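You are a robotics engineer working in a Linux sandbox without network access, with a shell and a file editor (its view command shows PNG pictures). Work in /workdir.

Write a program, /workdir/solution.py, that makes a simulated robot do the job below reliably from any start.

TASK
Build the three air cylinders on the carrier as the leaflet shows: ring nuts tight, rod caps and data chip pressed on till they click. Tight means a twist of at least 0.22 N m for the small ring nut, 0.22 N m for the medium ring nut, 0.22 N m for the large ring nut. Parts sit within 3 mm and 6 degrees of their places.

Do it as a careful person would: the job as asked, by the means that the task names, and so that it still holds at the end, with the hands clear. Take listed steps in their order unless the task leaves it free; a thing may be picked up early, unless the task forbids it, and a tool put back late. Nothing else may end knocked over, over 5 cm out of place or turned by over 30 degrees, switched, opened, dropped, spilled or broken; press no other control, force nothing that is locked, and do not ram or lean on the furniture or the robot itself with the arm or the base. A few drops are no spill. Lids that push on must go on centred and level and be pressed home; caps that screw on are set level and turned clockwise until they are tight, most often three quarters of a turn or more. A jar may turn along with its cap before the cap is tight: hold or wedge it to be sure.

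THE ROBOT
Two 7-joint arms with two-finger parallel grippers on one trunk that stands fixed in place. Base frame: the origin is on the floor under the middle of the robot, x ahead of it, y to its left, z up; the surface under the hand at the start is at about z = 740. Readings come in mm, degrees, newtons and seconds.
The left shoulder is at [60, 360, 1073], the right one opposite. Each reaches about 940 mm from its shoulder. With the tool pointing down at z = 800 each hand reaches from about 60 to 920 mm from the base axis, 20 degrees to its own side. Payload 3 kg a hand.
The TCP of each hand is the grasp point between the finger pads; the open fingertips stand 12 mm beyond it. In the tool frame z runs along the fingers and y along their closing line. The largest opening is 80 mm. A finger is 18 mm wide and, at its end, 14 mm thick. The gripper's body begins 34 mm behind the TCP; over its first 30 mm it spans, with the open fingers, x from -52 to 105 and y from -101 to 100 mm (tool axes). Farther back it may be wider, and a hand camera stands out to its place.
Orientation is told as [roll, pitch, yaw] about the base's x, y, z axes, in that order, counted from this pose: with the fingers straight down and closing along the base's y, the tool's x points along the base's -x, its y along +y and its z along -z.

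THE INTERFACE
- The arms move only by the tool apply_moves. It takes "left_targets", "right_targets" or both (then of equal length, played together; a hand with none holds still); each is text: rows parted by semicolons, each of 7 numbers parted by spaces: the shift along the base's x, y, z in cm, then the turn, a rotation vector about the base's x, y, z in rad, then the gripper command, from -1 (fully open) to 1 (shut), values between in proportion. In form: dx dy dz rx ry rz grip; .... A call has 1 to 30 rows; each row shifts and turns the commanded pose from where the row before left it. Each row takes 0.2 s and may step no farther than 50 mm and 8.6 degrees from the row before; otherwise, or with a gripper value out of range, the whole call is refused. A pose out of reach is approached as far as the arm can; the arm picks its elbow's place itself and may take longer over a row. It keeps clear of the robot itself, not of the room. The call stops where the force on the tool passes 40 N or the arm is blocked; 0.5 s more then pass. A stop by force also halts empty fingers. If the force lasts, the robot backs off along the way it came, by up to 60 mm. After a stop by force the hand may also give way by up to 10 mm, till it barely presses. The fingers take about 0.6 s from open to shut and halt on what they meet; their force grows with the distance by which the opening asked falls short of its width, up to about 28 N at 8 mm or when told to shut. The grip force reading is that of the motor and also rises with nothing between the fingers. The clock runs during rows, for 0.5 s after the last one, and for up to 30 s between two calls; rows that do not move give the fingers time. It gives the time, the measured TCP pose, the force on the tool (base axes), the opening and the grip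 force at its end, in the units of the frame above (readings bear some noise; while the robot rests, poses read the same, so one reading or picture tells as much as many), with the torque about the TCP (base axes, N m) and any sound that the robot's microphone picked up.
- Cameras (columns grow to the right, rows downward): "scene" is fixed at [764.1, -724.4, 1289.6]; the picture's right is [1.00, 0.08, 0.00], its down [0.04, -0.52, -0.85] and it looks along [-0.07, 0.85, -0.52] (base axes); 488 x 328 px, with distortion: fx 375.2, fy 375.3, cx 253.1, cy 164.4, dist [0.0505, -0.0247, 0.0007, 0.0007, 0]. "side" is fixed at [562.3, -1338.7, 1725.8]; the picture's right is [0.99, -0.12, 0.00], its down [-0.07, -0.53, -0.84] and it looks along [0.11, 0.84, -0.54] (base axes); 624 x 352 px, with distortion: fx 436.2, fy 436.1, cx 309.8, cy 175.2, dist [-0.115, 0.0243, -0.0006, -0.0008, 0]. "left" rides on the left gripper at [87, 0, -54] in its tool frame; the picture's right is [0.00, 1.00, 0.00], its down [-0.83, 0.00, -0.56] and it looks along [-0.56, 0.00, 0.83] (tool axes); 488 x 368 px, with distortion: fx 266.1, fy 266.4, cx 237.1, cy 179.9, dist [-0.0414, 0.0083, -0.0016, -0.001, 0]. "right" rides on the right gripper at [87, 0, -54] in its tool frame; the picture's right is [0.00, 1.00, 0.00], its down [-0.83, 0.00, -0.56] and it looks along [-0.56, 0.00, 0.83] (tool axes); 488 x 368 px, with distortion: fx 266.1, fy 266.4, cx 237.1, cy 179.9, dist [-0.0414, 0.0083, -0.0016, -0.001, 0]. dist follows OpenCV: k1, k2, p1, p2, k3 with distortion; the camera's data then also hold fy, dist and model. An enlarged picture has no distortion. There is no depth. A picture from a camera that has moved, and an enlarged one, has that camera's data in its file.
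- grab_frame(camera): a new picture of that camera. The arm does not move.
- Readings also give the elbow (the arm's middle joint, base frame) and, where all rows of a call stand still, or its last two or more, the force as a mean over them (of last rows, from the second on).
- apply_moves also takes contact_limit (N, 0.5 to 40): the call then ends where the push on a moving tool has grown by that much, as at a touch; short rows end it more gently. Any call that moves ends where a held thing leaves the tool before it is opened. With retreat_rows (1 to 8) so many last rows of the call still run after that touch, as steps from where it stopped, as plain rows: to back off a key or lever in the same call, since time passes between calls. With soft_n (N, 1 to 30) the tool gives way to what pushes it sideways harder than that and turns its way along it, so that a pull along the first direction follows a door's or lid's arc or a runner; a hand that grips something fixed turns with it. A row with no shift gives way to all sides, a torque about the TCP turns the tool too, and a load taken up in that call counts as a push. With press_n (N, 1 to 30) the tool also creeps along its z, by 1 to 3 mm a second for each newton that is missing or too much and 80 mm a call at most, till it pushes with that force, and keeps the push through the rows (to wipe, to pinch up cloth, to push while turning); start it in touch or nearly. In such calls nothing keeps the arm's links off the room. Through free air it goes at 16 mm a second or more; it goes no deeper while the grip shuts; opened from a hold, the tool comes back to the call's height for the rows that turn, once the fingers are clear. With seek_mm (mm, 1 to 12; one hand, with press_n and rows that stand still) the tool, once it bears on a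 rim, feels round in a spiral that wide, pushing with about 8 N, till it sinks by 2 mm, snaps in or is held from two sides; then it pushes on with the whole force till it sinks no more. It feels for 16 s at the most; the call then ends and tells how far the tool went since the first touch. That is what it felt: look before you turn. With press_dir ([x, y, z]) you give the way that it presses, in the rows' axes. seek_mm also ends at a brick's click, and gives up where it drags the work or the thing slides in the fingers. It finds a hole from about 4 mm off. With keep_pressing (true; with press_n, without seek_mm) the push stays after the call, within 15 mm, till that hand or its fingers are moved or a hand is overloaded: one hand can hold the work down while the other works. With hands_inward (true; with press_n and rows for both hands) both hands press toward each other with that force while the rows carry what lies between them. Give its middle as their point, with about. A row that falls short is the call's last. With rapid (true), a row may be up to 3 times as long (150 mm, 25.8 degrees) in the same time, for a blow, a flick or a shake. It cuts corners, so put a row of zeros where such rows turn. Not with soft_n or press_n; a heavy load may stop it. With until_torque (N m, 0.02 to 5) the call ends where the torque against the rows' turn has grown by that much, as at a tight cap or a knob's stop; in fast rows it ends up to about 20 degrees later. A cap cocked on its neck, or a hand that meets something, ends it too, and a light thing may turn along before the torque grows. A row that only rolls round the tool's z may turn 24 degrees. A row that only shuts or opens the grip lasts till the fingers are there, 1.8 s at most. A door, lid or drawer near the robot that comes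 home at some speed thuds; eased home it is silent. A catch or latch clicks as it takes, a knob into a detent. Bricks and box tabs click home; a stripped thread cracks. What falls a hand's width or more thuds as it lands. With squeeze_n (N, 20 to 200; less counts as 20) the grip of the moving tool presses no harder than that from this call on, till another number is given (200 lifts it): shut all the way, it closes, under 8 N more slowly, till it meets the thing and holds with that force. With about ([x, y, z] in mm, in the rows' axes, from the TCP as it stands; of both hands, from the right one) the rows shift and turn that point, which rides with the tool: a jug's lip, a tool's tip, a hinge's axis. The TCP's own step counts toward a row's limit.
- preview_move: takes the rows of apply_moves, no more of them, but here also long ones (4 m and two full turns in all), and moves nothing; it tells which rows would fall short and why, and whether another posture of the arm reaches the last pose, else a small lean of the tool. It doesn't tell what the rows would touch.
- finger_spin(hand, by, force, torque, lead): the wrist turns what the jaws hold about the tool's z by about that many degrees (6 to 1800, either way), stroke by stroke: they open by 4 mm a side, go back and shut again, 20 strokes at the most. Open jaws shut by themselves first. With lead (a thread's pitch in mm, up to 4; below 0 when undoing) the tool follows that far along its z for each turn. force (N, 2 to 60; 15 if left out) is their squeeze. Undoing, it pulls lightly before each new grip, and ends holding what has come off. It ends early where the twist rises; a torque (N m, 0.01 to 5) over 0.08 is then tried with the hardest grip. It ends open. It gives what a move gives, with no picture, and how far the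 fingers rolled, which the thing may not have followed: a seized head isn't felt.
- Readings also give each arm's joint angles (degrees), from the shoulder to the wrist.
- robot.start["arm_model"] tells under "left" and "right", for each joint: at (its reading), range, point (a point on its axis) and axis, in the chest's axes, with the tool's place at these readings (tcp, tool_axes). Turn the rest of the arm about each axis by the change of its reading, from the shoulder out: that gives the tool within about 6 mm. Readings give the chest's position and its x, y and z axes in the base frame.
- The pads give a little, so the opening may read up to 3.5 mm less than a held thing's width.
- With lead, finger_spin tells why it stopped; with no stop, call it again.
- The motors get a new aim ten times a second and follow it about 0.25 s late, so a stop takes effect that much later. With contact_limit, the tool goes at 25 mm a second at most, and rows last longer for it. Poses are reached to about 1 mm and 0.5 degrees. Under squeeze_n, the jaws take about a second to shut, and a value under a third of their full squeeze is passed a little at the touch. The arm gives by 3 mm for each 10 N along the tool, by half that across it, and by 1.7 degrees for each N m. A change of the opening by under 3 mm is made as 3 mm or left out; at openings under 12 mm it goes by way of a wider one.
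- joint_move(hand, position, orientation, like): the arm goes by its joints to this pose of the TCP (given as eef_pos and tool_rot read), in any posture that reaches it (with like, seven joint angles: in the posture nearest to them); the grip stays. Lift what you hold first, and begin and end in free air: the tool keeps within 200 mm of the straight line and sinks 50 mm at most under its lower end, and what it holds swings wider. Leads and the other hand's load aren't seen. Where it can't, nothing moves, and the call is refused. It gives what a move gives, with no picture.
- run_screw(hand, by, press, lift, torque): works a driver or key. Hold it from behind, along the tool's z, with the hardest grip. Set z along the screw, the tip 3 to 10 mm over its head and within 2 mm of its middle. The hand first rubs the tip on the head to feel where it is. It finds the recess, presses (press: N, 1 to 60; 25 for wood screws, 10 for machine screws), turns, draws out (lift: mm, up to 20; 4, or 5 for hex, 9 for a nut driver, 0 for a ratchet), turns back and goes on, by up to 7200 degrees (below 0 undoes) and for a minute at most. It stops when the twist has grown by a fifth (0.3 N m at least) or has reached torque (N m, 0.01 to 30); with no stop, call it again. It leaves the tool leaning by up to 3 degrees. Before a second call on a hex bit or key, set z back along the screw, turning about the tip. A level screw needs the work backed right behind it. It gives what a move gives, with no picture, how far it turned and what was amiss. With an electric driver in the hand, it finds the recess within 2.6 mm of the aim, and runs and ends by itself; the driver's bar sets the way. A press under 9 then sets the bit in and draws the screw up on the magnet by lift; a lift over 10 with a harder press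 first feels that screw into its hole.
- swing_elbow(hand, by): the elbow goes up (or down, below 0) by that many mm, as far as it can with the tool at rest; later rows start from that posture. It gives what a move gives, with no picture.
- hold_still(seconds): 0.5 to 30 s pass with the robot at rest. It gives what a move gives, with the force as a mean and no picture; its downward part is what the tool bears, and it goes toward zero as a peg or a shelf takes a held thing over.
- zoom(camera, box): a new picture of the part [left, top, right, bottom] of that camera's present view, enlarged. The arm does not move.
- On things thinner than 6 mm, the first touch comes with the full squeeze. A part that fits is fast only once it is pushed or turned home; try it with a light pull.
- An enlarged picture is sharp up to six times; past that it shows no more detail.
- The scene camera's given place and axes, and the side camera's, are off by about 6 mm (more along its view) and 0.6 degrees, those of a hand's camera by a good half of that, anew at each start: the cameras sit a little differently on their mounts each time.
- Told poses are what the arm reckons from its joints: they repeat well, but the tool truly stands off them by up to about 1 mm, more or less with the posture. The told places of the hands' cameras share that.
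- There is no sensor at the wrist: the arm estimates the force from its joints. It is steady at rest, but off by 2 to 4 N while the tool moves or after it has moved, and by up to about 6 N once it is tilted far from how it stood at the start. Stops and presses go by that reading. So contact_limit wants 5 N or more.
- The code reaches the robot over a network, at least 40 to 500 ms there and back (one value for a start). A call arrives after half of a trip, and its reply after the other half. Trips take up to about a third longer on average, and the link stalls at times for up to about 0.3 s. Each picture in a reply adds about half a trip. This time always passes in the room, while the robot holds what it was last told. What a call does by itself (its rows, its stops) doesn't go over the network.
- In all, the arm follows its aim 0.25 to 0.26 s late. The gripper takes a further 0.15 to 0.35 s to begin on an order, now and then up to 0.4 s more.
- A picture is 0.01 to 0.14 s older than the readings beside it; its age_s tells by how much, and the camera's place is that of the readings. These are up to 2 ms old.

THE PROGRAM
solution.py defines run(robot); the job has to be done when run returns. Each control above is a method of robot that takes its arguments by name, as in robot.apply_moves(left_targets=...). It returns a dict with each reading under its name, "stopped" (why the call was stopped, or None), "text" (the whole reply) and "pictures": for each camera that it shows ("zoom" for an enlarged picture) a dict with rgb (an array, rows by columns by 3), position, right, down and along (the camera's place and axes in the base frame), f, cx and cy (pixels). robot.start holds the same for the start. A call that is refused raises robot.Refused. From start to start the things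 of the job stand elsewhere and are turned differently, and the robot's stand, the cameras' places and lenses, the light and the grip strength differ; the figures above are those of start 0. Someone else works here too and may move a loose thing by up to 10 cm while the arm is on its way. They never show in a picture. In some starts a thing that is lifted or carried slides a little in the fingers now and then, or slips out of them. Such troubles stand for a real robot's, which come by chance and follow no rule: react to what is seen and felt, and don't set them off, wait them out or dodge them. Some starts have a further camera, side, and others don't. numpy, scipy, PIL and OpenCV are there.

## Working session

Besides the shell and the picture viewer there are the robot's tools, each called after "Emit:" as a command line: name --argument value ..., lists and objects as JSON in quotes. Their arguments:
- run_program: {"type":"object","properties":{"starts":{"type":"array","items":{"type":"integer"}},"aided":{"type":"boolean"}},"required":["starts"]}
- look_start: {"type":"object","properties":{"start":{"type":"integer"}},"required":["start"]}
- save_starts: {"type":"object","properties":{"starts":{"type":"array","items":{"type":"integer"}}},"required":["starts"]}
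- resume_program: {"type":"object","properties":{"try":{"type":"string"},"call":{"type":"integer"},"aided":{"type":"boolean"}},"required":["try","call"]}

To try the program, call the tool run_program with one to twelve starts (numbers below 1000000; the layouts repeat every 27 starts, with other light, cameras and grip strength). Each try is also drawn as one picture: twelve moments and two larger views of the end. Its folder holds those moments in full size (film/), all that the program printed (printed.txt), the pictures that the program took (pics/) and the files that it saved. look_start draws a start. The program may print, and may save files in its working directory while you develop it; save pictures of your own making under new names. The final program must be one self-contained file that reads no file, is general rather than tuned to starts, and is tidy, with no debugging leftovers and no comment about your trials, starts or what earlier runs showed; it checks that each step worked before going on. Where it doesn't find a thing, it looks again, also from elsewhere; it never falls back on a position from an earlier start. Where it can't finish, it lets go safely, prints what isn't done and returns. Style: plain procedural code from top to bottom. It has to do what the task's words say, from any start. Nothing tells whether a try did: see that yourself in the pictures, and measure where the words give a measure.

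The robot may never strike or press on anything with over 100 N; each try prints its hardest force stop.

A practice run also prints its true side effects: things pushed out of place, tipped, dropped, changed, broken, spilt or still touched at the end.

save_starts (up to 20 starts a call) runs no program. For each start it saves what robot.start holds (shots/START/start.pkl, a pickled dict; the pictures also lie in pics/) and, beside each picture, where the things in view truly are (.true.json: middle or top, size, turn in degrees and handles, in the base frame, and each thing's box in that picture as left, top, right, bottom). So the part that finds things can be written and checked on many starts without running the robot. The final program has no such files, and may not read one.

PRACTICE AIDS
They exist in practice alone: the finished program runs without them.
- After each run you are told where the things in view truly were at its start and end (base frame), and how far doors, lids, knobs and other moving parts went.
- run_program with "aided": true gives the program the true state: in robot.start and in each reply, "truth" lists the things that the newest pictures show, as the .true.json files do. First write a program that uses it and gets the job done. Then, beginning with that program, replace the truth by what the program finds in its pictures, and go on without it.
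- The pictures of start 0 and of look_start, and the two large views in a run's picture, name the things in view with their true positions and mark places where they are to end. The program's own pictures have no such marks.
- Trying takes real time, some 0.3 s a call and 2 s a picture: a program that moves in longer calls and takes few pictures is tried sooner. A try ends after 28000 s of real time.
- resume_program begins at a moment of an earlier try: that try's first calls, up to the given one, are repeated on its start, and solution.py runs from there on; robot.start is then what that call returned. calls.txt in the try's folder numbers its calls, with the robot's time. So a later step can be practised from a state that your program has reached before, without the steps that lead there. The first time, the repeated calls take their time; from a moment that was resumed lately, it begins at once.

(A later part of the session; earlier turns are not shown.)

```bash
cd /workdir; ls; wc -l src/*; cat mk.sh; cat src/10_head.py
```

```text
__pycache__
calt.py
dev.py
dims.py
dims2.py
dv.py
geo.py
last.sh
mk.sh
mont.py
off.py
pics
runs
shots
showlog.py
solution.py
src
start0
sv1.py
sv2.py
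tmp
tr.py
tri.py
x1.py
x2.py
x3.py
x4.py
x5.py
x6.py
x7.py
x8.py
xlib.py
  194 src/10_head.py
  308 src/20_vision.py
   90 src/30_motion.py
  174 src/40_plan.py
   69 src/45_calib.py
  152 src/47_survey.py
  157 src/50_handle.py
   65 src/60_build.py
   12 src/90_run.py
 1221 total
#!/bin/bash
cd /workdir; cat src/*.py "$@" > solution.py; python3 -m py_compile solution.py && wc -l solution.py
"""Builds three air cylinders on their carrier, step by step as the leaflet shows.

The hand cameras are calibrated on the carrier and find every part by its known shape. The left
hand fits the parts; one that it cannot take upright is first set down within its reach.
Lengths are in mm and angles in degrees. A hand's pose is [x, y, z, yaw, pitch]: the fingers always
close along a level line, and a positive pitch points them away from the camera's side.
"""
from types import SimpleNamespace

import cv2
import numpy as np
from scipy.optimize import least_squares
from scipy.spatial.transform import Rotation

# ---------------------------------------------------------------- the kit and the robot

SIZES = ("small", "medium", "large")
BORE = (12.5, 16.0, 20.0)
ROD = (5.0, 6.0, 8.0)
FOOT_TOP = 10.0
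STEPS = ("barrel", "piston", "spring", "guide bush", "ring nut", "rod cap")

# Each colour is a weighting of red, green and blue; EITHER is a step in brightness of any sign.
BLUE, BLACK, RED, BRASS, GREEN, BRIGHT, EITHER = range(7)
WEIGHTS = np.array([[-.7, -.3, 1], [-.34, -.33, -.33], [1, -.5, -.5], [.8, .2, -1], [-.6, 1, -.4],
                    [.34, .33, .33], [.34, .33, .33]], np.float32)

# The carrier's frame has its origin on the table, under the middle pocket.
POCKETS = np.array([[0, 81.75], [0, 0], [0, -91.75]])
POCKET_HALF = (23.5, 27.0, 31.0)
SOCKET = np.array([-44.87, 41.85])
PLATE_MIDDLE, PLATE_HALF = np.array([-9.0, -8.0]), np.array([54.0, 137.0])
PLATE_TOP, SOCKET_TOP, POCKET_TOP = 12.0, 18.5, 20.4

# The leaflet's frame has its origin at the middle of its lower edge.
LEAFLET_HALF, LEAFLET_LENGTH, LEAFLET_SLOPE = 219.0, 309.0, np.radians(60.4)

SHOULDER = {"left": np.array([60.0, 360, 1073]), "right": np.array([60.0, -360, 1073])}
SIDE = {"left": 1, "right": -1}
OTHER = {"left": "right", "right": "left"}
LOOKOUTS = (("left", 640, 520, 0), ("left", 740, 420, 20), ("right", 690, -200, -15), ("right", 640, 0, 0),
            ("left", 520, 380, 0), ("right", 520, -240, 0), ("left", 600, 140, 0), ("left", 720, 600, -50),
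            ("right", 700, -330, 50), ("left", 740, 250, 50), ("left", 700, 150, -50))
TOOL_DOWN = np.diag([-1.0, 1, -1])
UP = np.array([0.0, 0, 1])

world = SimpleNamespace()


class Trouble(Exception):
    """A step cannot be done."""


class Lost(Trouble):
    """A part is not where it should be."""

    def __init__(self, part, how):
        super().__init__(f"the {part.name} {how}")
        self.part = part


def make_part(kind, size):
    """A part's shape in its own frame, which has its origin under the middle of its foot.

    solid: stacked cylinders (radius, bottom, top). rings: (radius, height, colour, inward), with
    the way from the edge into that colour as (outward, upward). sides: (radius, bottom, top,
    colour). width and hold: the diameter that the fingers take, and the TCP's height on the part.
    """
    bore, rod, colour = BORE[size], ROD[size], (BLUE, BLACK, RED)[size]
    part = SimpleNamespace(kind=kind, size=size, name=f"{SIZES[size]} {kind}", colour=colour, foot=0.0,
                           inner=[], pos=None, axes=np.eye(3), fitted=False)
    if kind == "barrel":
        r = bore + 4
        part.foot, part.width, part.hold = bore + 4.9, 2 * r, 54.0
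        part.solid = [(r - .4, 0, 50), (r, 50, 62)]
        part.rings = []
        part.inner = [(r - .3, 50, colour, (0, -1)), (r - .27, 62, EITHER, (-1, 0)), (bore - .1, 60.8, BLACK, (-1, 0))]
        part.sides = [(r - .4, 11, 49, colour), (r + .15, 51, 61, EITHER)]
    elif kind == "piston":
        r = bore - .4
        part.colour, part.width, part.hold = EITHER, 2 * rod, 88.0
        part.solid = [(r, 0, 12), (rod - .08, 12, 94.8), (rod - 1.25, 94.8, 96)]
        part.rings = [(rod - .08, 94.8, EITHER, (-1, -1))]
        part.inner = [(r + .4, 5.6, BLACK, (0, 1)), (r, 7.9, BLACK, (0, -1)), (r + .1, 12.2, EITHER, (-1, 0)),
                      (rod - 1.25, 96, EITHER, (-1, 0))]
        part.sides = [(rod - .08, 14, 94, EITHER)]
    elif kind == "spring":
        r = rod + 4.05
        part.width, part.hold = 2 * r, 33.0
        part.solid = [(r, 2.2, 32.2)]
        part.rings = [(r, 2.2, colour, (-1, 1)), (r, 32.2, colour, (-1, -1))]
        part.sides = [(r, 3, 31, colour)]
    elif kind == "guide bush":
        r, boss = bore + 3.25, rod + 4.42
        part.colour, part.width, part.hold = BRASS, 2 * boss, 23.0
        part.solid = [(bore - .4, 0, 6), (r, 6, 9), (boss, 9, 22)]
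        part.rings = [(r, 6, BRASS, (-1, 1)), (r, 9, BRASS, (-1, -1)), (boss, 22, BRASS, (-1, -1))]
        part.inner = [(rod + .25, 22.1, BLACK, (-1, 0))]
        part.sides = [(boss, 10, 21, BRASS)]
    elif kind == "ring nut":
        r = bore + 8.2
        part.width, part.hold = 2 * r + .6, 21.0
        part.solid = [(r, .5, 16)]
        part.rings = [(r, .5, colour, (-1, 1)), (r, 16, colour, (-1, -1))]
        part.inner = [(rod + 5.6, 16.1, EITHER, (-1, 0))]
        part.sides = [(r + .05, 1, 15, colour)]
    elif kind == "rod cap":
        r = rod + 3.96
        part.width, part.hold = 2 * r, 17.0
        part.solid = [(r, 0, 15), (r - 1.8, 15, 17)]
        part.rings = [(r, 0, colour, (-1, 1)), (r, 15, colour, (-1, -1)), (r - 1.8, 17, colour, (-1, -1))]
        part.sides = [(r, 1, 14, colour)]
    else:
        part.name, part.colour, part.width, part.hold = kind, GREEN, 18.0, 20.5
        part.solid = [(8.93, 1.2, 16), (8.2, 16, 17)]
        part.rings = [(8.93, 1.2, GREEN, (-1, 1)), (8.93, 16, GREEN, (-1, -1)), (8.2, 17, GREEN, (-1, -1))]
        part.sides = [(8.93, 2, 15, GREEN)]
    part.height = part.solid[-1][2]
    part.radius = max(max(r for r, _, _ in part.solid), part.foot * np.sqrt(2))
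    return part


def make_fixture(kind, pos, yaw):
    """The carrier or the leaflet."""
    return SimpleNamespace(kind=kind, pos=pos, axes=about_z(yaw), height=2 * POCKET_TOP, radius=120.0, fitted=False)


# ---------------------------------------------------------------- geometry

def unit(v):
    return v / (np.linalg.norm(v, axis=-1, keepdims=True) + 1e-12)


def turn(rotvec):
    return Rotation.from_rotvec(rotvec, degrees=True).as_matrix()


def about_z(angle):
    c, s = np.cos(np.radians(angle)), np.sin(np.radians(angle))
    return np.array([[c, -s, 0], [s, c, 0], [0, 0, 1]])


def bearing(v):
    return np.degrees(np.arctan2(v[1], v[0]))


def wrap(angle, period=360.0):
    return (angle + period / 2) % period - period / 2


def tool_axes(pose):
    return about_z(pose[3]) @ turn([0, -pose[4], 0]) @ TOOL_DOWN


def middle(part):
    return part.pos + part.axes[:, 2] * part.height / 2


def on_carrier(xy, height):
    return world.carrier.pos + world.carrier.axes @ np.array([xy[0], xy[1], height])


def cuts_box(low, high, a, b):
    """Which of the segments from a to b pass through an upright box."""
    d = np.where(np.abs(b - a) < 1e-9, 1e-9, b - a)
    t0, t1 = (np.asarray(low) - a) / d, (np.asarray(high) - a) / d
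    return np.maximum(np.minimum(t0, t1).max(-1), 0) < np.minimum(np.maximum(t0, t1).min(-1), 1)


def cuts_part(part, a, b, grow=0.0):
    """Which of the segments from a to b, in the part's frame, pass through it."""
    a, b = np.broadcast_arrays(a, b)
    d = np.where(np.abs(b - a) < 1e-9, 1e-9, b - a)
    nearest = -(a[..., :2] * d[..., :2]).sum(-1) / (d[..., :2] ** 2).sum(-1)
    hit = np.zeros(a.shape[:-1], bool)
    for r, bottom, top in part.solid:
        t0, t1 = (bottom - grow - a[..., 2]) / d[..., 2], (top + grow - a[..., 2]) / d[..., 2]
        t0, t1 = np.maximum(np.minimum(t0, t1), 0), np.minimum(np.maximum(t0, t1), 1)
        t = np.minimum(np.maximum(nearest, t0), t1)[..., None]
        hit |= (t0 < t1) & (((a[..., :2] + t * d[..., :2]) ** 2).sum(-1) < (r + grow) ** 2)
    if part.foot:
        half = part.foot + grow
        hit |= cuts_box([-half, -half, .9 - grow], [half, half, FOOT_TOP + grow], a, b)
    return hit


def finger_boxes(opening):
    """Both fingers as boxes (low corner, high corner) in the tool's frame."""
    h = opening / 2
    one = [([-9, h, -6.3], [9, h + 14.5, 12.2]), ([-10, h + 7, -15], [10, h + 21, -6.3]),
           ([-11, h + 11, -22], [11, h + 25, -15]), ([-11, h, -34], [11, h + 27, -22])]
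    return one + [([lo[0], -hi[1], lo[2]], [hi[0], -lo[1], hi[2]]) for lo, hi in one]
```

```bash
cd /workdir; cat src/20_vision.py src/30_motion.py
```

```text
# ---------------------------------------------------------------- pictures

def make_view(picture, hand):
    """A hand camera's picture together with the hand's state at that moment."""
    view = SimpleNamespace(rgb=picture["rgb"], hand=hand, opening=opening_of(hand), dist=picture.get("dist"),
                           f=np.array([picture["f"], picture.get("fy", picture["f"])]),
                           centre=np.array([picture["cx"], picture["cy"]]) - .5)
    view.tcp, view.tool = tool_of(hand)
    view.eye, view.axes = mounted(view, world.mount[hand])
    return view


def told_mount(picture, hand):
    """The camera's place and rotation vector in the tool's frame, as the robot tells them."""
    tcp, tool = tool_of(hand)
    axes = np.array([picture["right"], picture["down"], picture["along"]], float)
    return np.concatenate([(picture["position"] - tcp) @ tool,
                           Rotation.from_matrix(tool.T @ axes.T).as_rotvec(degrees=True)])


def mounted(view, mount):
    return view.tcp + view.tool @ mount[:3], (view.tool @ turn(mount[3:6])).T


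def project(view, points, camera=None):
    eye, axes = camera or (view.eye, view.axes)
    p = (points - eye) @ axes.T
    xy = p[..., :2] / np.maximum(p[..., 2:], 1.0)
    if view.dist is not None:
        k1, k2, p1, p2, k3 = view.dist
        x, y = np.moveaxis(np.clip(xy, -1.5, 1.5), -1, 0)
        r = x * x + y * y
        g = 1 + r * (k1 + r * (k2 + r * k3))
        xy = np.stack([x * g + 2 * p1 * x * y + p2 * (r + 2 * x * x),
                       y * g + p1 * (r + 2 * y * y) + 2 * p2 * x * y], -1)
    return xy * view.f + view.centre


def in_picture(view, pixels, border=3):
    rows, columns = view.rgb.shape[:2]
    return ((pixels >= border) & (pixels < np.array([columns, rows]) - 1 - border)).all(-1)


def pixels_per_mm(view, point):
    return view.f[0] / max((point - view.eye) @ view.axes[2], 20.0)


def sample(image, pixels):
    flat = pixels.reshape(-1, 2).astype(np.float32)
    padded = np.pad(flat, ((0, -len(flat) % 1024 or 1024), (0, 0))).reshape(-1, 1024, 2)
    values = cv2.remap(image, padded, None, cv2.INTER_LINEAR, borderMode=cv2.BORDER_REPLICATE)
    return values.reshape(-1, *image.shape[2:])[:len(flat)].reshape(pixels.shape[:-1] + image.shape[2:])


def grab(hand):
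    return make_view(world.robot.grab_frame(camera=hand)["pictures"][hand], hand)


def zoom(hand, box):
    reply = world.robot.zoom(camera=hand, box=[int(round(v)) for v in box])
    return make_view(reply["pictures"]["zoom"], hand)


def look_at(hand, point, radius):
    """An enlarged picture of what lies within the radius of a point."""
    whole = make_view(world.lens[hand], hand)
    size = np.array(whole.rgb.shape[1::-1], float)
    half = size * np.clip(radius * pixels_per_mm(whole, point) / size[1], 1 / 11, 1 / 2)
    centre = np.clip(project(whole, point), half, size - half)
    return zoom(hand, [*(centre - half), *(centre + half)])


# ---------------------------------------------------------------- outlines

def edge_rows(points, tangents, inward, colour):
    """Edge samples as rows: point, tangent, the way into the colour, and the colour."""
    rows = np.empty((len(points), 10))
    rows[:, :3], rows[:, 3:6], rows[:, 6:9], rows[:, 9] = points, tangents, inward, colour
    return rows


def line_edge(a, b, inward, colour, spacing):
    a, b = np.array(a, float), np.array(b, float)
    count = max(2, int(np.linalg.norm(b - a) / spacing))
    return edge_rows(np.linspace(a, b, count), unit(b - a), inward, colour)


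def ring_edge(r, z, colour, inward, spacing):
    a = np.linspace(0, 2 * np.pi, max(12, int(2 * np.pi * r / spacing)), endpoint=False)
    out = np.stack([np.cos(a), np.sin(a), 0 * a], 1)
    return edge_rows(r * out + z * UP, np.cross(UP, out), inward[0] * out + inward[1] * UP, colour)


def square_edge(half, z, colour, rise, spacing):
    sides = [about_z(a) for a in (0, 90, 180, 270)]
    return np.vstack([line_edge(s @ [half, 1.5 - half, z], s @ [half, half - 1.5, z], s @ [-1, 0, rise],
                                colour, spacing) for s in sides])


def hidden(view, points, part=None, others=()):
    """Which points lie behind a finger or another part, as the camera sees them."""
    eye, ends = (view.eye - view.tcp) @ view.tool, (points - view.tcp) @ view.tool
    result = np.zeros(points.shape[:-1], bool)
    for low, high in finger_boxes(view.opening):
        result |= cuts_box(np.array(low) - .7, np.array(high) + .7, eye, ends)
    for other in others:
        if other is not part and other.pos is not None:
            result |= cuts_part(other, (view.eye - other.pos) @ other.axes, (points - other.pos) @ other.axes, .4)
    return result


def own_outline(part, eye, spacing):
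    """The edges that a part shows to an eye at that place in its frame."""
    contour = [ring_edge(*ring, spacing) for ring in part.rings]
    for r, bottom, top, colour in part.sides:
        spread = np.degrees(np.arccos(min(1.0, r / (np.hypot(eye[0], eye[1]) + 1e-6))))
        for sign in (-1, 1):
            out = about_z(bearing(eye) + sign * spread)[:, 0]
            contour.append(line_edge(r * out + bottom * UP, r * out + top * UP, -out, colour, spacing))
    if part.foot:
        contour += [square_edge(part.foot, z, part.colour, rise, spacing) for z, rise in ((.9, 1), (FOOT_TOP, -1))]
        for x, y in ((1, 1), (1, -1), (-1, 1), (-1, -1)):
            corner = part.foot * np.array([x, y, 0])
            contour.append(line_edge(corner + 1.5 * UP, corner + 9 * UP, [-x, -y, 0], part.colour, spacing))
    contour = np.vstack(contour)
    ray = unit(contour[:, :3] - eye)
    across = unit(np.cross(contour[:, 3:6], ray))
    beside = contour[:, :3] - .25 * across * np.sign((across * contour[:, 6:9]).sum(1))[:, None]
    contour = contour[~cuts_part(part, eye, beside + 150 * ray)]
    if not part.inner:
        return contour
    inner = np.vstack([ring_edge(*ring, spacing) for ring in part.inner])
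    lifted = inner[:, :3] + np.where(inner[:, 2:3] > part.height - 1.5, 1.3, 0) * UP
    return np.vstack([contour, inner[~cuts_part(part, eye, lifted, -.1)]])


def shown_edges(part, eye, spacing):
    if part.kind == "carrier":
        return carrier_outline(eye, 2 * spacing)
    return leaflet_outline(3 * spacing) if part.kind == "leaflet" else own_outline(part, eye, spacing)


def outline(part, pos, axes, view, spacing=1.2):
    """The part's edges that this view can show, in the part's frame."""
    edges = shown_edges(part, (view.eye - pos) @ axes, spacing)
    points = pos + edges[:, :3] @ axes.T
    seen = in_picture(view, project(view, points)) & ~hidden(view, points, part, world.parts)
    if part.fitted:
        seen &= points[:, 2] > world.table + POCKET_TOP
    return edges[seen]


def leaflet_outline(spacing):
    """The dark panel and the coloured figures in the leaflet's lowest row, in its frame."""
    corners = np.array([[11, -14, 0], [11, -196, 0], [82, -196, 0], [82, -14, 0]], float)
    edges = [line_edge(a, b, corners.mean(0) - (a + b) / 2, BLACK, 2 * spacing)
             for a, b in zip(corners, np.roll(corners, 1, 0))]
    for up, left, r, colour in ((50, -45, 13, BLUE), (50, -159, 18, RED), (55, 146, 9, BLUE), (50, 67, 11, RED)):
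        edges.append(ring_edge(r, 0, colour, (-1, 0), spacing))
        edges[-1][:, :2] += up, left
    edges.append(line_edge([1, -210, 0], [1, 210, 0], [1, 0, 0], BRIGHT, 4 * spacing))
    edges, lean = np.vstack(edges), turn([0, -np.degrees(LEAFLET_SLOPE), 0])
    edges[:, :9] = (edges[:, :9].reshape(-1, 3) @ lean.T).reshape(-1, 9)
    return edges


def carrier_outline(eye, spacing):
    """The pockets' bright rims and the socket's dark outline, in the carrier's frame."""
    edges = []
    for xy, half in zip(POCKETS, POCKET_HALF):
        rim = square_edge(half, POCKET_TOP, BRIGHT, 0, spacing)
        rim[:, :2] += xy
        edges.append(rim)
    ring = ring_edge(12.3, SOCKET_TOP, BLACK, (-1, 0), spacing / 2)
    ring[:, :2] += SOCKET
    return np.vstack(edges + [ring[((eye - ring[:, :3]) * ring[:, 6:9]).sum(1) > 5]])


# ---------------------------------------------------------------- fitting outlines to pictures

def colour_planes(view, blur, part=None):
    """The picture as one plane per colour; a spring's coils are closed up to a solid shape."""
    planes = cv2.GaussianBlur(view.rgb.astype(np.float32), (0, 0), .8) @ WEIGHTS.T
    if part is not None and part.kind == "spring":
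        width = int(4.5 * pixels_per_mm(view, middle(part))) | 1
        disc = cv2.getStructuringElement(cv2.MORPH_ELLIPSE, (width, width))
        planes[..., part.colour] = cv2.morphologyEx(planes[..., part.colour].copy(), cv2.MORPH_CLOSE, disc)
    return cv2.GaussianBlur(planes, (0, 0), blur)


def pick_plane(planes, pixels, colours):
    """Each edge's own colour at its pixels; the edges run along the pixels' first axis."""
    values = np.empty(pixels.shape[:-1], np.float32)
    for colour in np.unique(colours):
        values[colours == colour] = sample(np.ascontiguousarray(planes[..., int(colour)]), pixels[colours == colour])
    return values


def edge_frames(edges, to_pixels):
    """Where the edges fall in the picture, their direction there, and their inward normal."""
    pixels = to_pixels(edges[:, :3])
    along = unit(to_pixels(edges[:, :3] + .1 * edges[:, 3:6]) - pixels)
    normal = along[:, ::-1] * [1, -1]
    inward = ((to_pixels(edges[:, :3] + .1 * edges[:, 6:9]) - pixels) * normal).sum(1)
    return pixels, along, normal * np.where(inward < 0, -1, 1)[:, None]


def trace_edges(planes, edges, to_pixels, reach):
    """The picture's edge nearest to each model edge, within reach (pixels), and whether there is one."""
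    pixels, along, normal = edge_frames(edges, to_pixels)
    steps = np.arange(-reach - 1, reach + 1.01, .5)
    grid = (pixels[:, None, None] + normal[:, None, None] * steps[:, None, None]
            + along[:, None, None] * np.array([-2, 0, 2])[:, None])
    profile = pick_plane(planes, grid, edges[:, 9]).mean(2)
    slope, steps = profile[:, 2:] - profile[:, :-2], steps[1:-1]
    slope = np.where(edges[:, 9:] == EITHER, np.abs(slope), slope)
    grain = np.median(np.abs(planes[::7, 1::7] - planes[::7, :-1:7]), (0, 1))
    floor = np.maximum(1.2, 4 * grain)[edges[:, 9].astype(int), None]
    peak = np.zeros(slope.shape, bool)
    peak[:, 1:-1] = (slope[:, 1:-1] >= slope[:, 2:]) & (slope[:, 1:-1] > slope[:, :-2]) & (slope[:, 1:-1] > floor)
    merit = peak * np.abs(slope) ** .7 * np.exp(-.5 * (steps / (.8 * reach)) ** 2)
    row, k = np.arange(len(edges)), np.clip(merit.argmax(1), 1, len(steps) - 2)
    a, b, c = slope[row, k - 1], slope[row, k], slope[row, k + 1]
    offset = steps[k] + .25 * np.clip((a - c) / np.minimum(a - 2 * b + c, -1e-6), -1, 1)
    return pixels + normal * offset[:, None], normal, peak[row, k]


def refine(targets, x, prior, spread, reaches):
    """Fits parameters so that model edges fall on the pictures' edges.

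    Each target is (planes, pixels per mm, edges_for(x), pixels_for(x, points)). Gives the parameters
    and the share of the model's edges that were found where they belong.
    """
    support = 0.0
    for reach in reaches:
        found, total = [], 0
        for planes, scale, edges_for, pixels_for in targets:
            edges = edges_for(x)
            total += len(edges)
            if len(edges):
                hit, normal, ok = trace_edges(planes, edges, lambda p: pixels_for(x, p), max(2.5, reach * scale))
                found.append((pixels_for, edges[ok, :3], hit[ok], normal[ok] / max(reach * scale / 4, .6)))
        if sum(len(f[1]) for f in found) < 12:
            return x, 0.0

        def misses(y):
            return np.concatenate([((f(y, p) - hit) * normal).sum(1) for f, p, hit, normal in found])

        def residuals(y):
            m = misses(y)
            return np.concatenate([np.sign(m) * np.sqrt(np.log1p(m * m)) * .4, (y - prior) / spread])

        x = least_squares(residuals, x, diff_step=None, x_scale=np.minimum(spread, 1.0), max_nfev=12).x
        support = (np.abs(misses(x)) < 2.2).sum() / total
    return x, support


def edge_scores(planes, edges, to_pixels, pixel_sets, contrast):
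    """How well the edges are borne out at each of several sets of pixels (edges by sets by 2)."""
    normal = edge_frames(edges, to_pixels)[2][:, None]
    slope = (pick_plane(planes, pixel_sets + normal, edges[:, 9])
             - pick_plane(planes, pixel_sets - normal, edges[:, 9])) / contrast
    slope = np.where(edges[:, 9:] == EITHER, np.abs(slope) - .1, np.maximum(slope, 0))
    return (slope / (1 + np.abs(slope))).mean(0)


def fit_part(part, views, spread, frame=None, pivot=None):
    """The part's pose that best explains the views, near its present one: (pos, axes, support).

    spread tells how far it may have shifted along, and turned about, the frame's three axes.
    """
    frame = np.eye(3) if frame is None else frame
    pivot = part.pos if pivot is None else pivot
    spread = np.array(spread, float)

    def placed(x):
        rotation = turn(frame @ x[3:])
        return pivot + rotation @ (part.pos - pivot) + frame @ x[:3], rotation @ part.axes

    def pixels_in(view):
        def pixels_for(x, points):
            pos, axes = placed(x)
            return project(view, pos + points @ axes.T)
        return pixels_for

    x = np.zeros(6)
    lever = np.array([1, 1, 1] + [57.3 / max(part.height, 25) * 1.5] * 2 + [57.3 / part.radius])
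    step = max(.8, np.prod(np.maximum(4 * spread / lever, 1)) ** (1 / max((spread / lever > .5).sum(), 1)) / 24)
    ranges = [np.arange(-int(2 * s / d), int(2 * s / d) + 1) * d for s, d in zip(spread, step * lever)]
    trials = np.stack(np.meshgrid(*ranges), -1).reshape(-1, 6)
    if len(trials) > 1:
        rotations = Rotation.from_rotvec(trials[:, 3:] @ frame.T, degrees=True).as_matrix()
        scores = -.004 * ((trials / spread) ** 2).sum(1)
        for view in views:
            edges = outline(part, part.pos, part.axes, view, 2.5)
            if len(edges):
                arms = part.pos + edges[:, :3] @ part.axes.T - pivot
                points = pivot + np.einsum("tij,ej->eti", rotations, arms) + trials[:, :3] @ frame.T
                blur = max(.8, .5 * step * pixels_per_mm(view, middle(part)))
                scores += edge_scores(colour_planes(view, blur, part), edges, lambda p: pixels_in(view)(x, p),
                                      project(view, points), 25 / (blur + 1)) / len(views)
        x = trials[scores.argmax()]
    targets = [(colour_planes(view, .7, part), pixels_per_mm(view, middle(part)),
                lambda y, view=view: outline(part, *placed(y), view), pixels_in(view)) for view in views]
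    x, support = refine(targets, x, np.zeros(6), spread, (1.5 * step, 1.0, .7, .6))
    return (*placed(x), support)


# ---------------------------------------------------------------- moving the arms

def reading(hand, name):
    return np.array(world.reply[f"{hand}_{name}"], float)


def opening_of(hand):
    return float(reading(hand, "grip_width"))


def tool_of(hand):
    rotation = Rotation.from_euler("xyz", reading(hand, "tool_rot"), degrees=True)
    return reading(hand, "eef_pos"), rotation.as_matrix() @ TOOL_DOWN


def as_pose(hand, tcp, tool):
    """The pose of a tool near the present one, with the yaw counted on as far as the last joint has turned."""
    yaw = bearing(tool[:, 1]) - 90
    wound = bearing(tcp - SHOULDER[hand]) + SIDE[hand] * reading(hand, "joint angles")[6]
    pitch = np.degrees(np.arctan2(tool[:, 2] @ about_z(yaw)[:, 0], -tool[2, 2]))
    return np.array([*tcp, wound + wrap(yaw - wound), pitch])


def pose_of(hand):
    return as_pose(hand, *tool_of(hand))


def aim_of(hand):
    return as_pose(hand, *world.aim[hand])


def raised(pose, by):
    return pose + np.array([0, 0, by, 0, 0])


def take_reply(hand, reply, astray=False):
    """Notes a reply, and the pose that the next rows will count from."""
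    world.reply = reply
    world.heard += [line for line in reply["text"].splitlines() if line.startswith("heard")]
    (tcp, tool), (aim, axes) = tool_of(hand), world.aim[hand]
    free = np.linalg.norm(reading(hand, "wrist_force")) < 5.5
    if astray or reply["stopped"] or (free and (np.linalg.norm(tcp - aim) > 2 or np.abs(tool - axes).max() > .025)):
        world.aim[hand] = (tcp, tool)


def send(hand, poses, **options):
    """Plays one row per pose. Gives why the arm stopped early, or None."""
    for first in range(0, len(poses), 30):
        rows = []
        for pose in poses[first:first + 30]:
            (tcp, tool), axes = world.aim[hand], tool_axes(pose)
            spin = Rotation.from_matrix(axes @ tool.T).as_rotvec()
            rows.append([*(pose[:3] - tcp) / 10, *spin, 1 - world.opening[hand] / 40])
            world.aim[hand] = (pose[:3], axes)
        text = "; ".join(" ".join(f"{v:.5f}" for v in row) for row in rows)
        take_reply(hand, world.robot.apply_moves(**{f"{hand}_targets": text}, **options), "press_n" in options)
        part = world.held[hand]
        if part is not None and opening_of(hand) < part.width - 4.5:
            world.held[hand] = None
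            part.pos = carried(pose_of(hand), part.grip)[0]
            raise Lost(part, "slipped out of the fingers")
        if world.reply["stopped"]:
            return world.reply["stopped"]
    return None


def leg(start, end, step=36.0, swing=6.5):
    """Poses along a straight line, eased in and out."""
    change = end - start
    length = max(np.linalg.norm(change[:3]) / step, np.hypot(change[3], change[4]) / swing)
    count = int(np.ceil(length))
    weights = np.ones(max(count, 1)) if count < 2 else np.array([.4, *np.ones(count - 1), .45, .15])
    return list(start + np.outer(np.cumsum(weights) / weights.sum(), change))


def move(hand, *waypoints, step=36.0, **options):
    """Moves through the waypoints. Gives why the arm stopped early, or None."""
    poses = [aim_of(hand)]
    for waypoint in waypoints:
        poses += leg(poses[-1], np.array(waypoint, float), step)
    return send(hand, poses[1:] + poses[-1:], **options)


def set_fingers(hand, opening):
    """Opens the fingers to that width, or shuts them on what lies between them."""
    world.opening[hand] = float(np.clip(opening, 0, 80))
    row = f"0 0 0 0 0 0 {1 - world.opening[hand] / 40:.4f}"
    take_reply(hand, world.robot.apply_moves(**{f"{hand}_targets": row}))
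```

```bash
cd /workdir; cat src/40_plan.py src/45_calib.py src/47_survey.py
```

```text
# ---------------------------------------------------------------- room for the hand

def box_surface(low, high, spacing):
    lines = [np.linspace(a, b, int(np.ceil((b - a) / spacing)) + 1) for a, b in zip(low, high)]
    grid = np.stack(np.meshgrid(*lines), -1).reshape(-1, 3)
    return grid[((grid == low) | (grid == high)).any(1)]


BODY = np.vstack([box_surface(low, high, spacing) for low, high, spacing in (
    ([-19, -98, -42], [19, 98, -34], 7), ([-25, -104, -70], [25, 104, -42], 9),
    ([-32, -104, -125], [32, 104, -70], 14), ([-53, -16, -85], [-29, 16, -43], 8),
    ([28, -8, -102], [80, 8, -66], 9), ([75, -17, -86], [115, 17, -58], 8), ([82, -17, -58], [104, 17, -46], 8),
    ([-46, -46, -260], [46, 46, -102], 16))])


def wrist_of(hand, pose):
    """The wrist's middle: 207 mm behind the TCP and 88 mm off the tool's axis, toward the shoulder."""
    axis = tool_axes(pose)[:, 2]
    back = pose[:3] - 207 * axis
    toward = SHOULDER[hand] - back
    return back + 88 * unit(toward - axis * (toward @ axis))


def stretch(hand, pose):
    return np.linalg.norm(wrist_of(hand, pose) - SHOULDER[hand])


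def winding(hand, pose):
    """Roughly the last joint's angle in this pose."""
    return SIDE[hand] * (pose[3] - bearing(pose[:3] - SHOULDER[hand]))


def reachable(hand, pose, limit=714.0):
    return 330 < stretch(hand, pose) < limit and -192 < winding(hand, pose) < 100


def hand_points(hand, pose, opening):
    """Points all over the fingers, the hand, the wrist and the lower side of the forearm."""
    fingers = [box_surface(low, high, 5) for low, high in finger_boxes(opening)]
    points = pose[:3] + np.vstack(fingers + [BODY]) @ tool_axes(pose).T
    wrist = wrist_of(hand, pose)
    along = unit(SHOULDER[hand] - wrist)
    across = unit(np.cross(along, UP))
    angle, length = np.meshgrid(np.linspace(-1.6, 1.6, 13), np.arange(-45, 260, 15.0))
    arm = (wrist + length.reshape(-1, 1) * along + 85 * np.sin(angle).reshape(-1, 1) * across
           - 58 * np.cos(angle).reshape(-1, 1) * UP)
    return np.vstack([points, arm])


def columns_of(part):
    """A part as upright columns that stand on the table: rows of x, y, radius and top."""
    solid = part.solid + ([(part.foot * 1.4, 0, FOOT_TOP)] if part.foot else [])
    slant = np.sqrt(max(0.0, 1 - part.axes[2, 2] ** 2))
    rows = []
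    for r, bottom, top in solid:
        for z in np.linspace(bottom, top, 2 + int(slant * (top - bottom) / 6)):
            centre = part.pos + z * part.axes[:, 2]
            rows.append([centre[0], centre[1], r, centre[2] + r * slant])
    return np.array(rows[1::2] if slant < .05 and part.axes[2, 2] > 0 else rows)


def obstacles(*leave_out):
    kept = [p for p in world.parts if p.pos is not None and not any(p is q for q in leave_out)]
    return np.vstack([columns_of(p) for p in kept] + [np.zeros((0, 4))])


def leaflet_gap(points):
    if world.leaflet is None:
        return np.full(len(points), np.inf)
    back, across, height = ((points - world.leaflet.pos) @ world.leaflet.axes).T
    sheet = height * np.cos(LEAFLET_SLOPE) - back * np.sin(LEAFLET_SLOPE)
    return np.max([np.abs(across) - LEAFLET_HALF, sheet, height - LEAFLET_LENGTH * np.sin(LEAFLET_SLOPE)], 0)


def carrier_gap(points):
    local = (points - world.carrier.pos) @ world.carrier.axes
    blocks = [(PLATE_MIDDLE, PLATE_HALF, PLATE_TOP), (SOCKET, 12.3, SOCKET_TOP)]
    blocks += [(xy, half, POCKET_TOP) for xy, half in zip(POCKETS, POCKET_HALF)]
    return np.min([np.maximum((np.abs(local[:, :2] - xy) - half).max(1), local[:, 2] - top)
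                   for xy, half, top in blocks], 0)


def clearance(points, columns, far=30.0):
    """The least gap between the points and the parts, the carrier and the leaflet."""
    gap = min(far, leaflet_gap(points).min() - 5)
    points = points[points[:, 2] < max(columns[:, 3].max(initial=0), world.table + POCKET_TOP) + far]
    if not len(points):
        return gap
    low, high = points.min(0) - far, points.max(0) + far
    near = columns[((columns[:, :2] + columns[:, 2:3] > low[:2]) & (columns[:, :2] - columns[:, 2:3] < high[:2])).all(1)
                   & (columns[:, 3] > low[2])]
    aside = np.hypot(points[:, 0, None] - near[:, 0], points[:, 1, None] - near[:, 1]) - near[:, 2]
    gap = np.maximum(aside, points[:, 2, None] - near[:, 3]).min(initial=gap)
    return min(gap, carrier_gap(points).min())


def part_points(part, pos, axes):
    """Points round a part's rims, were it placed so."""
    solid = part.solid + ([(part.foot * 1.4, 0, FOOT_TOP)] if part.foot else [])
    rims = [ring_edge(r, z, 0, (0, 0), 6)[:, :3] for r, bottom, top in solid
            for z in np.linspace(bottom, top, 2 + int((top - bottom) / 12))]
    return pos + np.vstack(rims) @ axes.T


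def carried(pose, grip):
    """Where a held part is when the hand stands in this pose: (pos, axes)."""
    tool = tool_axes(pose)
    return pose[:3] + tool @ grip[0], tool @ grip[1]


def travel_clearance(hand, poses, columns):
    part = world.held[hand]
    gaps = []
    for pose in poses:
        points = hand_points(hand, pose, max(opening_of(hand), world.opening[hand]))
        if part is not None:
            points = np.vstack([points, part_points(part, *carried(pose, part.grip))])
        gaps.append(min(clearance(points, columns), points[:, 2].min() - world.table))
    return min(gaps)


def within_reach(hand, pose):
    """The pose, drawn in toward the shoulder as far as the arm needs it."""
    pose = pose.copy()
    while stretch(hand, pose) > 714:
        pose[:2] -= 2 * unit(pose[:2] - SHOULDER[hand][:2])
    return pose


def route(hand, goal):
    """Waypoints to the goal: straight up, across as low as is safe, and straight down."""
    start, columns = aim_of(hand), obstacles(world.held[hand])
    count = 2 + int(max(np.linalg.norm(goal[:2] - start[:2]) / 18, np.abs(goal[3:] - start[3:]).max() / 9))
    share = np.linspace(0, 1, count)[:, None]
    for pull in (0, 60, 130):
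        for height in np.arange(min(start[2], goal[2]), world.table + 330, 15):
            poses = start + share * (goal - start)
            poses[:, 2] = np.maximum(poses[:, 2], height)
            poses[:, 0] -= pull * np.sin(np.pi * share[:, 0])
            poses = [poses[0]] + [within_reach(hand, p) for p in poses[1:-1]] + [poses[-1]]
            need = min(18.0, travel_clearance(hand, [raised(poses[0], 40), raised(poses[-1], 40)], columns) - 1)
            if need > 0 and all(travel_clearance(hand, [p], columns) >= need for p in poses):
                return poses
    raise Trouble(f"no free way for the {hand} hand")


def travel(hand, goal):
    """Takes the hand to a pose over whatever stands in between."""
    goal = np.array(goal, float)
    start, across = aim_of(hand), np.array(route(hand, goal))
    poses = leg(start, across[0]) if across[0, 2] > start[2] + .5 else []
    steps = np.diff(across, axis=0)
    effort = np.maximum(np.linalg.norm(steps[:, :3], axis=1) / 38, np.hypot(steps[:, 3], steps[:, 4]) / 7)
    done = np.concatenate([[0], np.cumsum(effort + 1e-6)])
    marks = np.array(leg(np.zeros(5), np.array([done[-1], 0, 0, 0, 0]), 1.0))[:, 0]
    poses += list(np.stack([np.interp(marks, done, column) for column in across.T], 1))
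    if across[-1, 2] > goal[2] + .5:
        poses += leg(across[-1], goal)
    stopped = send(hand, poses + [goal])
    if stopped:
        raise Trouble(f"the {hand} arm was stopped on its way ({stopped})")



def parking(hand):
    return np.array([470, 500 * SIDE[hand], world.table + 280, 0, 0])


def park(hand):
    """Takes a hand out of the other one's way."""
    if np.linalg.norm(aim_of(hand)[:3] - parking(hand)[:3]) > 20:
        travel(hand, parking(hand))


# ---------------------------------------------------------------- calibrating the hand cameras

def pad_outline(opening):
    """The dark pads' lower and outer edges on the camera's side, in the tool's frame."""
    h = opening / 2
    return np.vstack([edge for s in (1, -1) for edge in (
        line_edge([7.5, s * (h + 1.5), 10.6], [7.5, s * (h + 8), 10.6], [0, 0, -1], BLACK, .5),
        line_edge([8.75, s * (h + 9.5), -3], [7.6, s * (h + 9.6), 9], [0, -s, 0], BLACK, 1))])


def solve_mount(views, pad_view):
    """How the camera sits, from views of the carrier and of the pads: (mount, carrier, support)."""
    carrier, told = world.carrier, world.mount[pad_view.hand]
    rows, seen, yaws = [], [], []
    for view in views:
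        pos, axes, support = fit_part(carrier, [view], (6, 6, 5, .01, .01, .6), pivot=middle(carrier))
        if support > .5:
            rows.append(np.hstack([-view.tool, np.eye(3)]))
            seen.append(pos - carrier.pos)
            yaws.append(bearing(axes[:, 0]))
    if len(rows) < 3:
        return None, None, 0.0
    first = np.linalg.lstsq(np.vstack(rows + [np.diag([.02] * 5 + [.2])]), np.concatenate(seen + [np.zeros(6)]),
                            rcond=None)[0]

    def placed(x):
        return carrier.pos + x[6:9], about_z(x[9])

    def carrier_target(view):
        def pixels_for(x, points):
            return project(view, placed(x)[0] + points @ placed(x)[1].T, mounted(view, x))
        return (colour_planes(view, .7), pixels_per_mm(view, carrier.pos),
                lambda x: outline(carrier, *placed(x), view), pixels_for)

    def pad_pixels(x, points):
        return project(pad_view, pad_view.tcp + (points + [0, x[10], 0]) @ pad_view.tool.T, mounted(pad_view, x))

    prior = np.array([*told, 0, 0, 0, np.median(yaws), 0])
    x = prior + np.array([*first[:3], 0, 0, 0, *first[3:], 0, 0])
    spread = np.array([4, 4, 4, .6, .6, .6, 30, 30, 5, 5, 1])
    targets = [carrier_target(view) for view in views]
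    x, _ = refine(targets, x, np.concatenate([x[:3], prior[3:]]), spread, (2.0, 1.2))
    pad_edges, pad_planes = pad_outline(pad_view.opening), colour_planes(pad_view, .7)
    rise = np.arange(-12, 12.1, .4)[:, None] * np.array([0, 0, -1, 0, 0, 0, 0, 0, 1, 0, 0])
    pixel_sets = np.stack([pad_pixels(x + r, pad_edges[:, :3]) for r in rise], 1)
    x = x + rise[edge_scores(colour_planes(pad_view, 2.0), pad_edges, lambda p: pad_pixels(x, p), pixel_sets, 20).argmax()]
    targets.append((pad_planes, pixels_per_mm(pad_view, pad_view.tcp), lambda x: pad_edges, pad_pixels))
    x, support = refine(targets, x, prior, spread, (1.5, 1.0, .7, .6))
    return x[:6], make_fixture("carrier", placed(x)[0], x[9]), support


def calibrate(hand):
    """Looks at the carrier from three sides and works out how the hand's camera sits."""
    side, views = SIDE[hand], []
    world.opening[hand] = 44.0
    offset = np.array([-35.0, 0]) if hand == "left" else np.array([-85.0, -85])
    for yaw in (0, 65 * side, -65 * side):
        pose = within_reach(hand, np.array([*on_carrier(offset, 145), yaw, 0]))
        travel(hand, pose)
        spots = ([-12, 45], [0, -50]) if hand == "left" else ([-5, -45],)
        views += [look_at(hand, on_carrier(xy, POCKET_TOP), 62) for xy in spots]
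        if yaw == 0:
            pad_view = look_at(hand, pose[:3] - 5 * UP, 32)
    mount, carrier, support = solve_mount(views, pad_view)
    if support < .6:
        raise Trouble(f"the {hand} camera could not be calibrated on the carrier")
    world.mount[hand], world.carrier, world.table = mount, carrier, carrier.pos[2]


# ---------------------------------------------------------------- finding things

def table_spots(xs, ys, step):
    x, y = np.meshgrid(np.arange(*xs, step), np.arange(*ys, step))
    return np.stack([x.ravel(), y.ravel(), np.full(x.size, world.table)], 1)


def open_picture(view):
    """1 where the picture shows the table's scene, 0 where the fingers cover it."""
    mask = np.ones(view.rgb.shape[:2], np.float32)
    for low, high in finger_boxes(view.opening):
        corners = box_surface(np.array(low) - 1.5, np.array(high) + 1.5, 99)
        pixels = project(view, view.tcp + corners @ view.tool.T).astype(np.int32)
        cv2.fillConvexPoly(mask, cv2.convexHull(pixels), 0)
    return cv2.copyMakeBorder(mask[2:-2, 2:-2], 2, 2, 2, 2, cv2.BORDER_CONSTANT, value=0)


def scan(view, edges, eye, spots, yaws, gap):
    """How well the view bears the edges out at each spot, turned there by its yaw."""
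    across = unit(np.cross(edges[:, 3:6], edges[:, :3] - eye))
    across *= np.where((across * edges[:, 6:9]).sum(1) < 0, -gap, gap)[:, None]
    pairs = np.stack([edges[:, :3] + across, edges[:, :3] - across], 1).astype(np.float32)
    planes, mask = colour_planes(view, .5), open_picture(view)
    contrast = .3 * np.percentile(planes[..., BRIGHT], 70)
    scores, keep = np.zeros(len(spots)), np.arange(len(spots))
    for stride in (max(1, len(edges) // 11), 1):
        colours = edges[::stride, 9]
        x, y, z = np.moveaxis(pairs[::stride, :, None], -1, 0)
        for some in np.array_split(keep, 1 + len(keep) * len(colours) // 150000):
            c, s = np.cos(np.radians(yaws[some])), np.sin(np.radians(yaws[some]))
            pixels = project(view, np.stack([x * c - y * s, x * s + y * c, z + 0 * c], -1) + spots[some])
            values = pick_plane(planes, pixels, colours)
            step = (values[:, 0] - values[:, 1]) / contrast
            step = np.where(colours[:, None] == EITHER, np.abs(step), step)
            scores[some] = (np.tanh(step) * sample(mask, pixels[:, 0])).mean(0)
        if stride > 1:
            keep = np.argsort(-scores)[:max(1500, len(spots) // 25)]
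            scores[:] = 0
    return scores


def find_fixture(kind, views, xs, step):
    """The carrier or the leaflet, or None if the views do not show it."""
    spots, turns = table_spots(xs, (-300, 550), step), np.arange(-30, 31, step / 2)
    spots, yaws = np.repeat(spots, len(turns), 0), np.tile(turns, len(spots))
    thing, eye = make_fixture(kind, spots[0], 0), np.array([-300.0, 0, 330])
    scores = sum(scan(view, shown_edges(thing, eye, 4), eye, spots, yaws, .5 * step) for view in views)
    thing = make_fixture(kind, spots[scores.argmax()], yaws[scores.argmax()])
    thing.pos, thing.axes, support = fit_part(thing, views, (5, 5, .01, .01, .01, 2))
    return thing if scores.max() > .25 and support > .4 else None


def proposals(view, part, spots):
    """The likeliest places of an upright part in a view: (score, place)."""
    stand_in, eye = make_part(part.kind, part.size), np.array([220.0, 0, 330])
    stand_in.foot = 0.0
    edges = own_outline(stand_in, eye, 4.0 if part.radius > 14 else 2.5)
    scores = scan(view, edges, eye, spots, bearing((view.eye - spots).T), 1.2 if part.kind == "piston" else 2.0)
    found = []
    for _ in range(3):
        best = scores.argmax()
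        found.append((scores[best], spots[best]))
        scores[np.linalg.norm(spots - spots[best], axis=1) < 22] = 0
    return found


def recognise(view, part, place):
    """Tries the part near that place in a close-up: (support, pos, axes)."""
    spots = table_spots(place[0] + np.array([-24, 25]), place[1] + np.array([-24, 25]), 1.5)
    trial = make_part(part.kind, part.size)
    trial.name, trial.pos = part.name, proposals(view, part, spots)[0][1]
    pos, axes, support = fit_part(trial, [view], (1.2, 1.2, .01, .01, .01, 23 if part.foot else .01))
    return support, pos, axes


def missing():
    return [part for part in world.parts if part.pos is None]


def open_spots(view):
    """Places on the table that the view shows and where a loose part may stand."""
    spots = table_spots((500, 1020), (-420, 720), 2.5)
    spots = spots[in_picture(view, project(view, spots))]
    back = (spots - world.leaflet.pos) @ world.leaflet.axes[:, 0]
    sight = view.eye + (spots - view.eye) * np.array([.55, .7, .85, 1])[:, None, None]
    covered = (back > -5) & (leaflet_gap(sight.reshape(-1, 3)).reshape(4, -1) < 8).any(0)
    return spots[~covered & (carrier_gap(spots) > 6)]


def find_parts(hand):
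    """Looks for the missing parts from where the hand is."""
    view = grab(hand)
    spots = open_spots(view)
    ranked = [(score, part, place) for part in missing() for score, place in proposals(view, part, spots)]
    for score, part, place in sorted(ranked, key=lambda r: -r[0]):
        known = obstacles()
        taken = (np.hypot(*(known[:, :2] - place[:2]).T) < known[:, 2] + .5 * part.radius).any()
        if score < (.08 if part.kind == "piston" else .2) or part.pos is not None or taken:
            continue
        close = look_at(hand, place + part.height / 2 * UP, max(part.radius + .35 * part.height + 14, 42))
        dark = (BLACK, EITHER)
        rivals = [p for p in world.parts if not p.fitted and all(p is not held for held in world.held.values())
                  and (p.colour == part.colour or p.colour in dark and part.colour in dark)]
        (support, pos, axes), winner = max(((recognise(close, p, place), p) for p in rivals), key=lambda r: r[0][0])
        if support > (.82 if winner.kind == "rod cap" or winner.pos is not None else .7):
            winner.pos, winner.axes = pos, axes


def look_out(hand, x, y, yaw=0.0):
    world.opening[hand] = 80.0
    travel(hand, within_reach(hand, np.array([x, y, world.table + 270, yaw, 0])))


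def search():
    """Looks round the table from one place after another until every part is found."""
    for hand, x, y, yaw in LOOKOUTS:
        if missing():
            park(OTHER[hand])
            look_out(hand, x, y, yaw)
            find_parts(hand)
    if missing():
        raise Trouble(f"the {missing()[0].name} is nowhere to be seen")


def survey():
    """Finds the carrier, calibrates both cameras on it, and finds the leaflet and the parts."""
    world.carrier = find_fixture("carrier", [grab("left")], (600, 920), 4.0)
    for x, y in ((600, 200), (640, 60), (640, 380)):
        if world.carrier is None:
            send("right", leg(aim_of("right"), parking("right")))
            send("left", leg(aim_of("left"), np.array([x, y, world.table + 270, 0, 0])))
            world.carrier = find_fixture("carrier", [grab("left")], (600, 920), 4.0)
    if world.carrier is None:
        raise Trouble("the carrier is nowhere to be seen")
    park("left")
    calibrate("right")
    look_out("right", 590, -130)
    calibrate("left")
    views = [grab("right")]
    for x, y in ((600, 300), (680, 170), (680, 420)):
        if world.leaflet is None:
            look_out("left", x, y)
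            views.append(grab("left"))
            world.leaflet = find_fixture("leaflet", views, (760, 1100), 6.0)
    if world.leaflet is None:
        raise Trouble("the leaflet is nowhere to be seen")
    find_parts("right")
    find_parts("left")
    search()
    world.front = min(part.pos[0] for part in world.parts)
```

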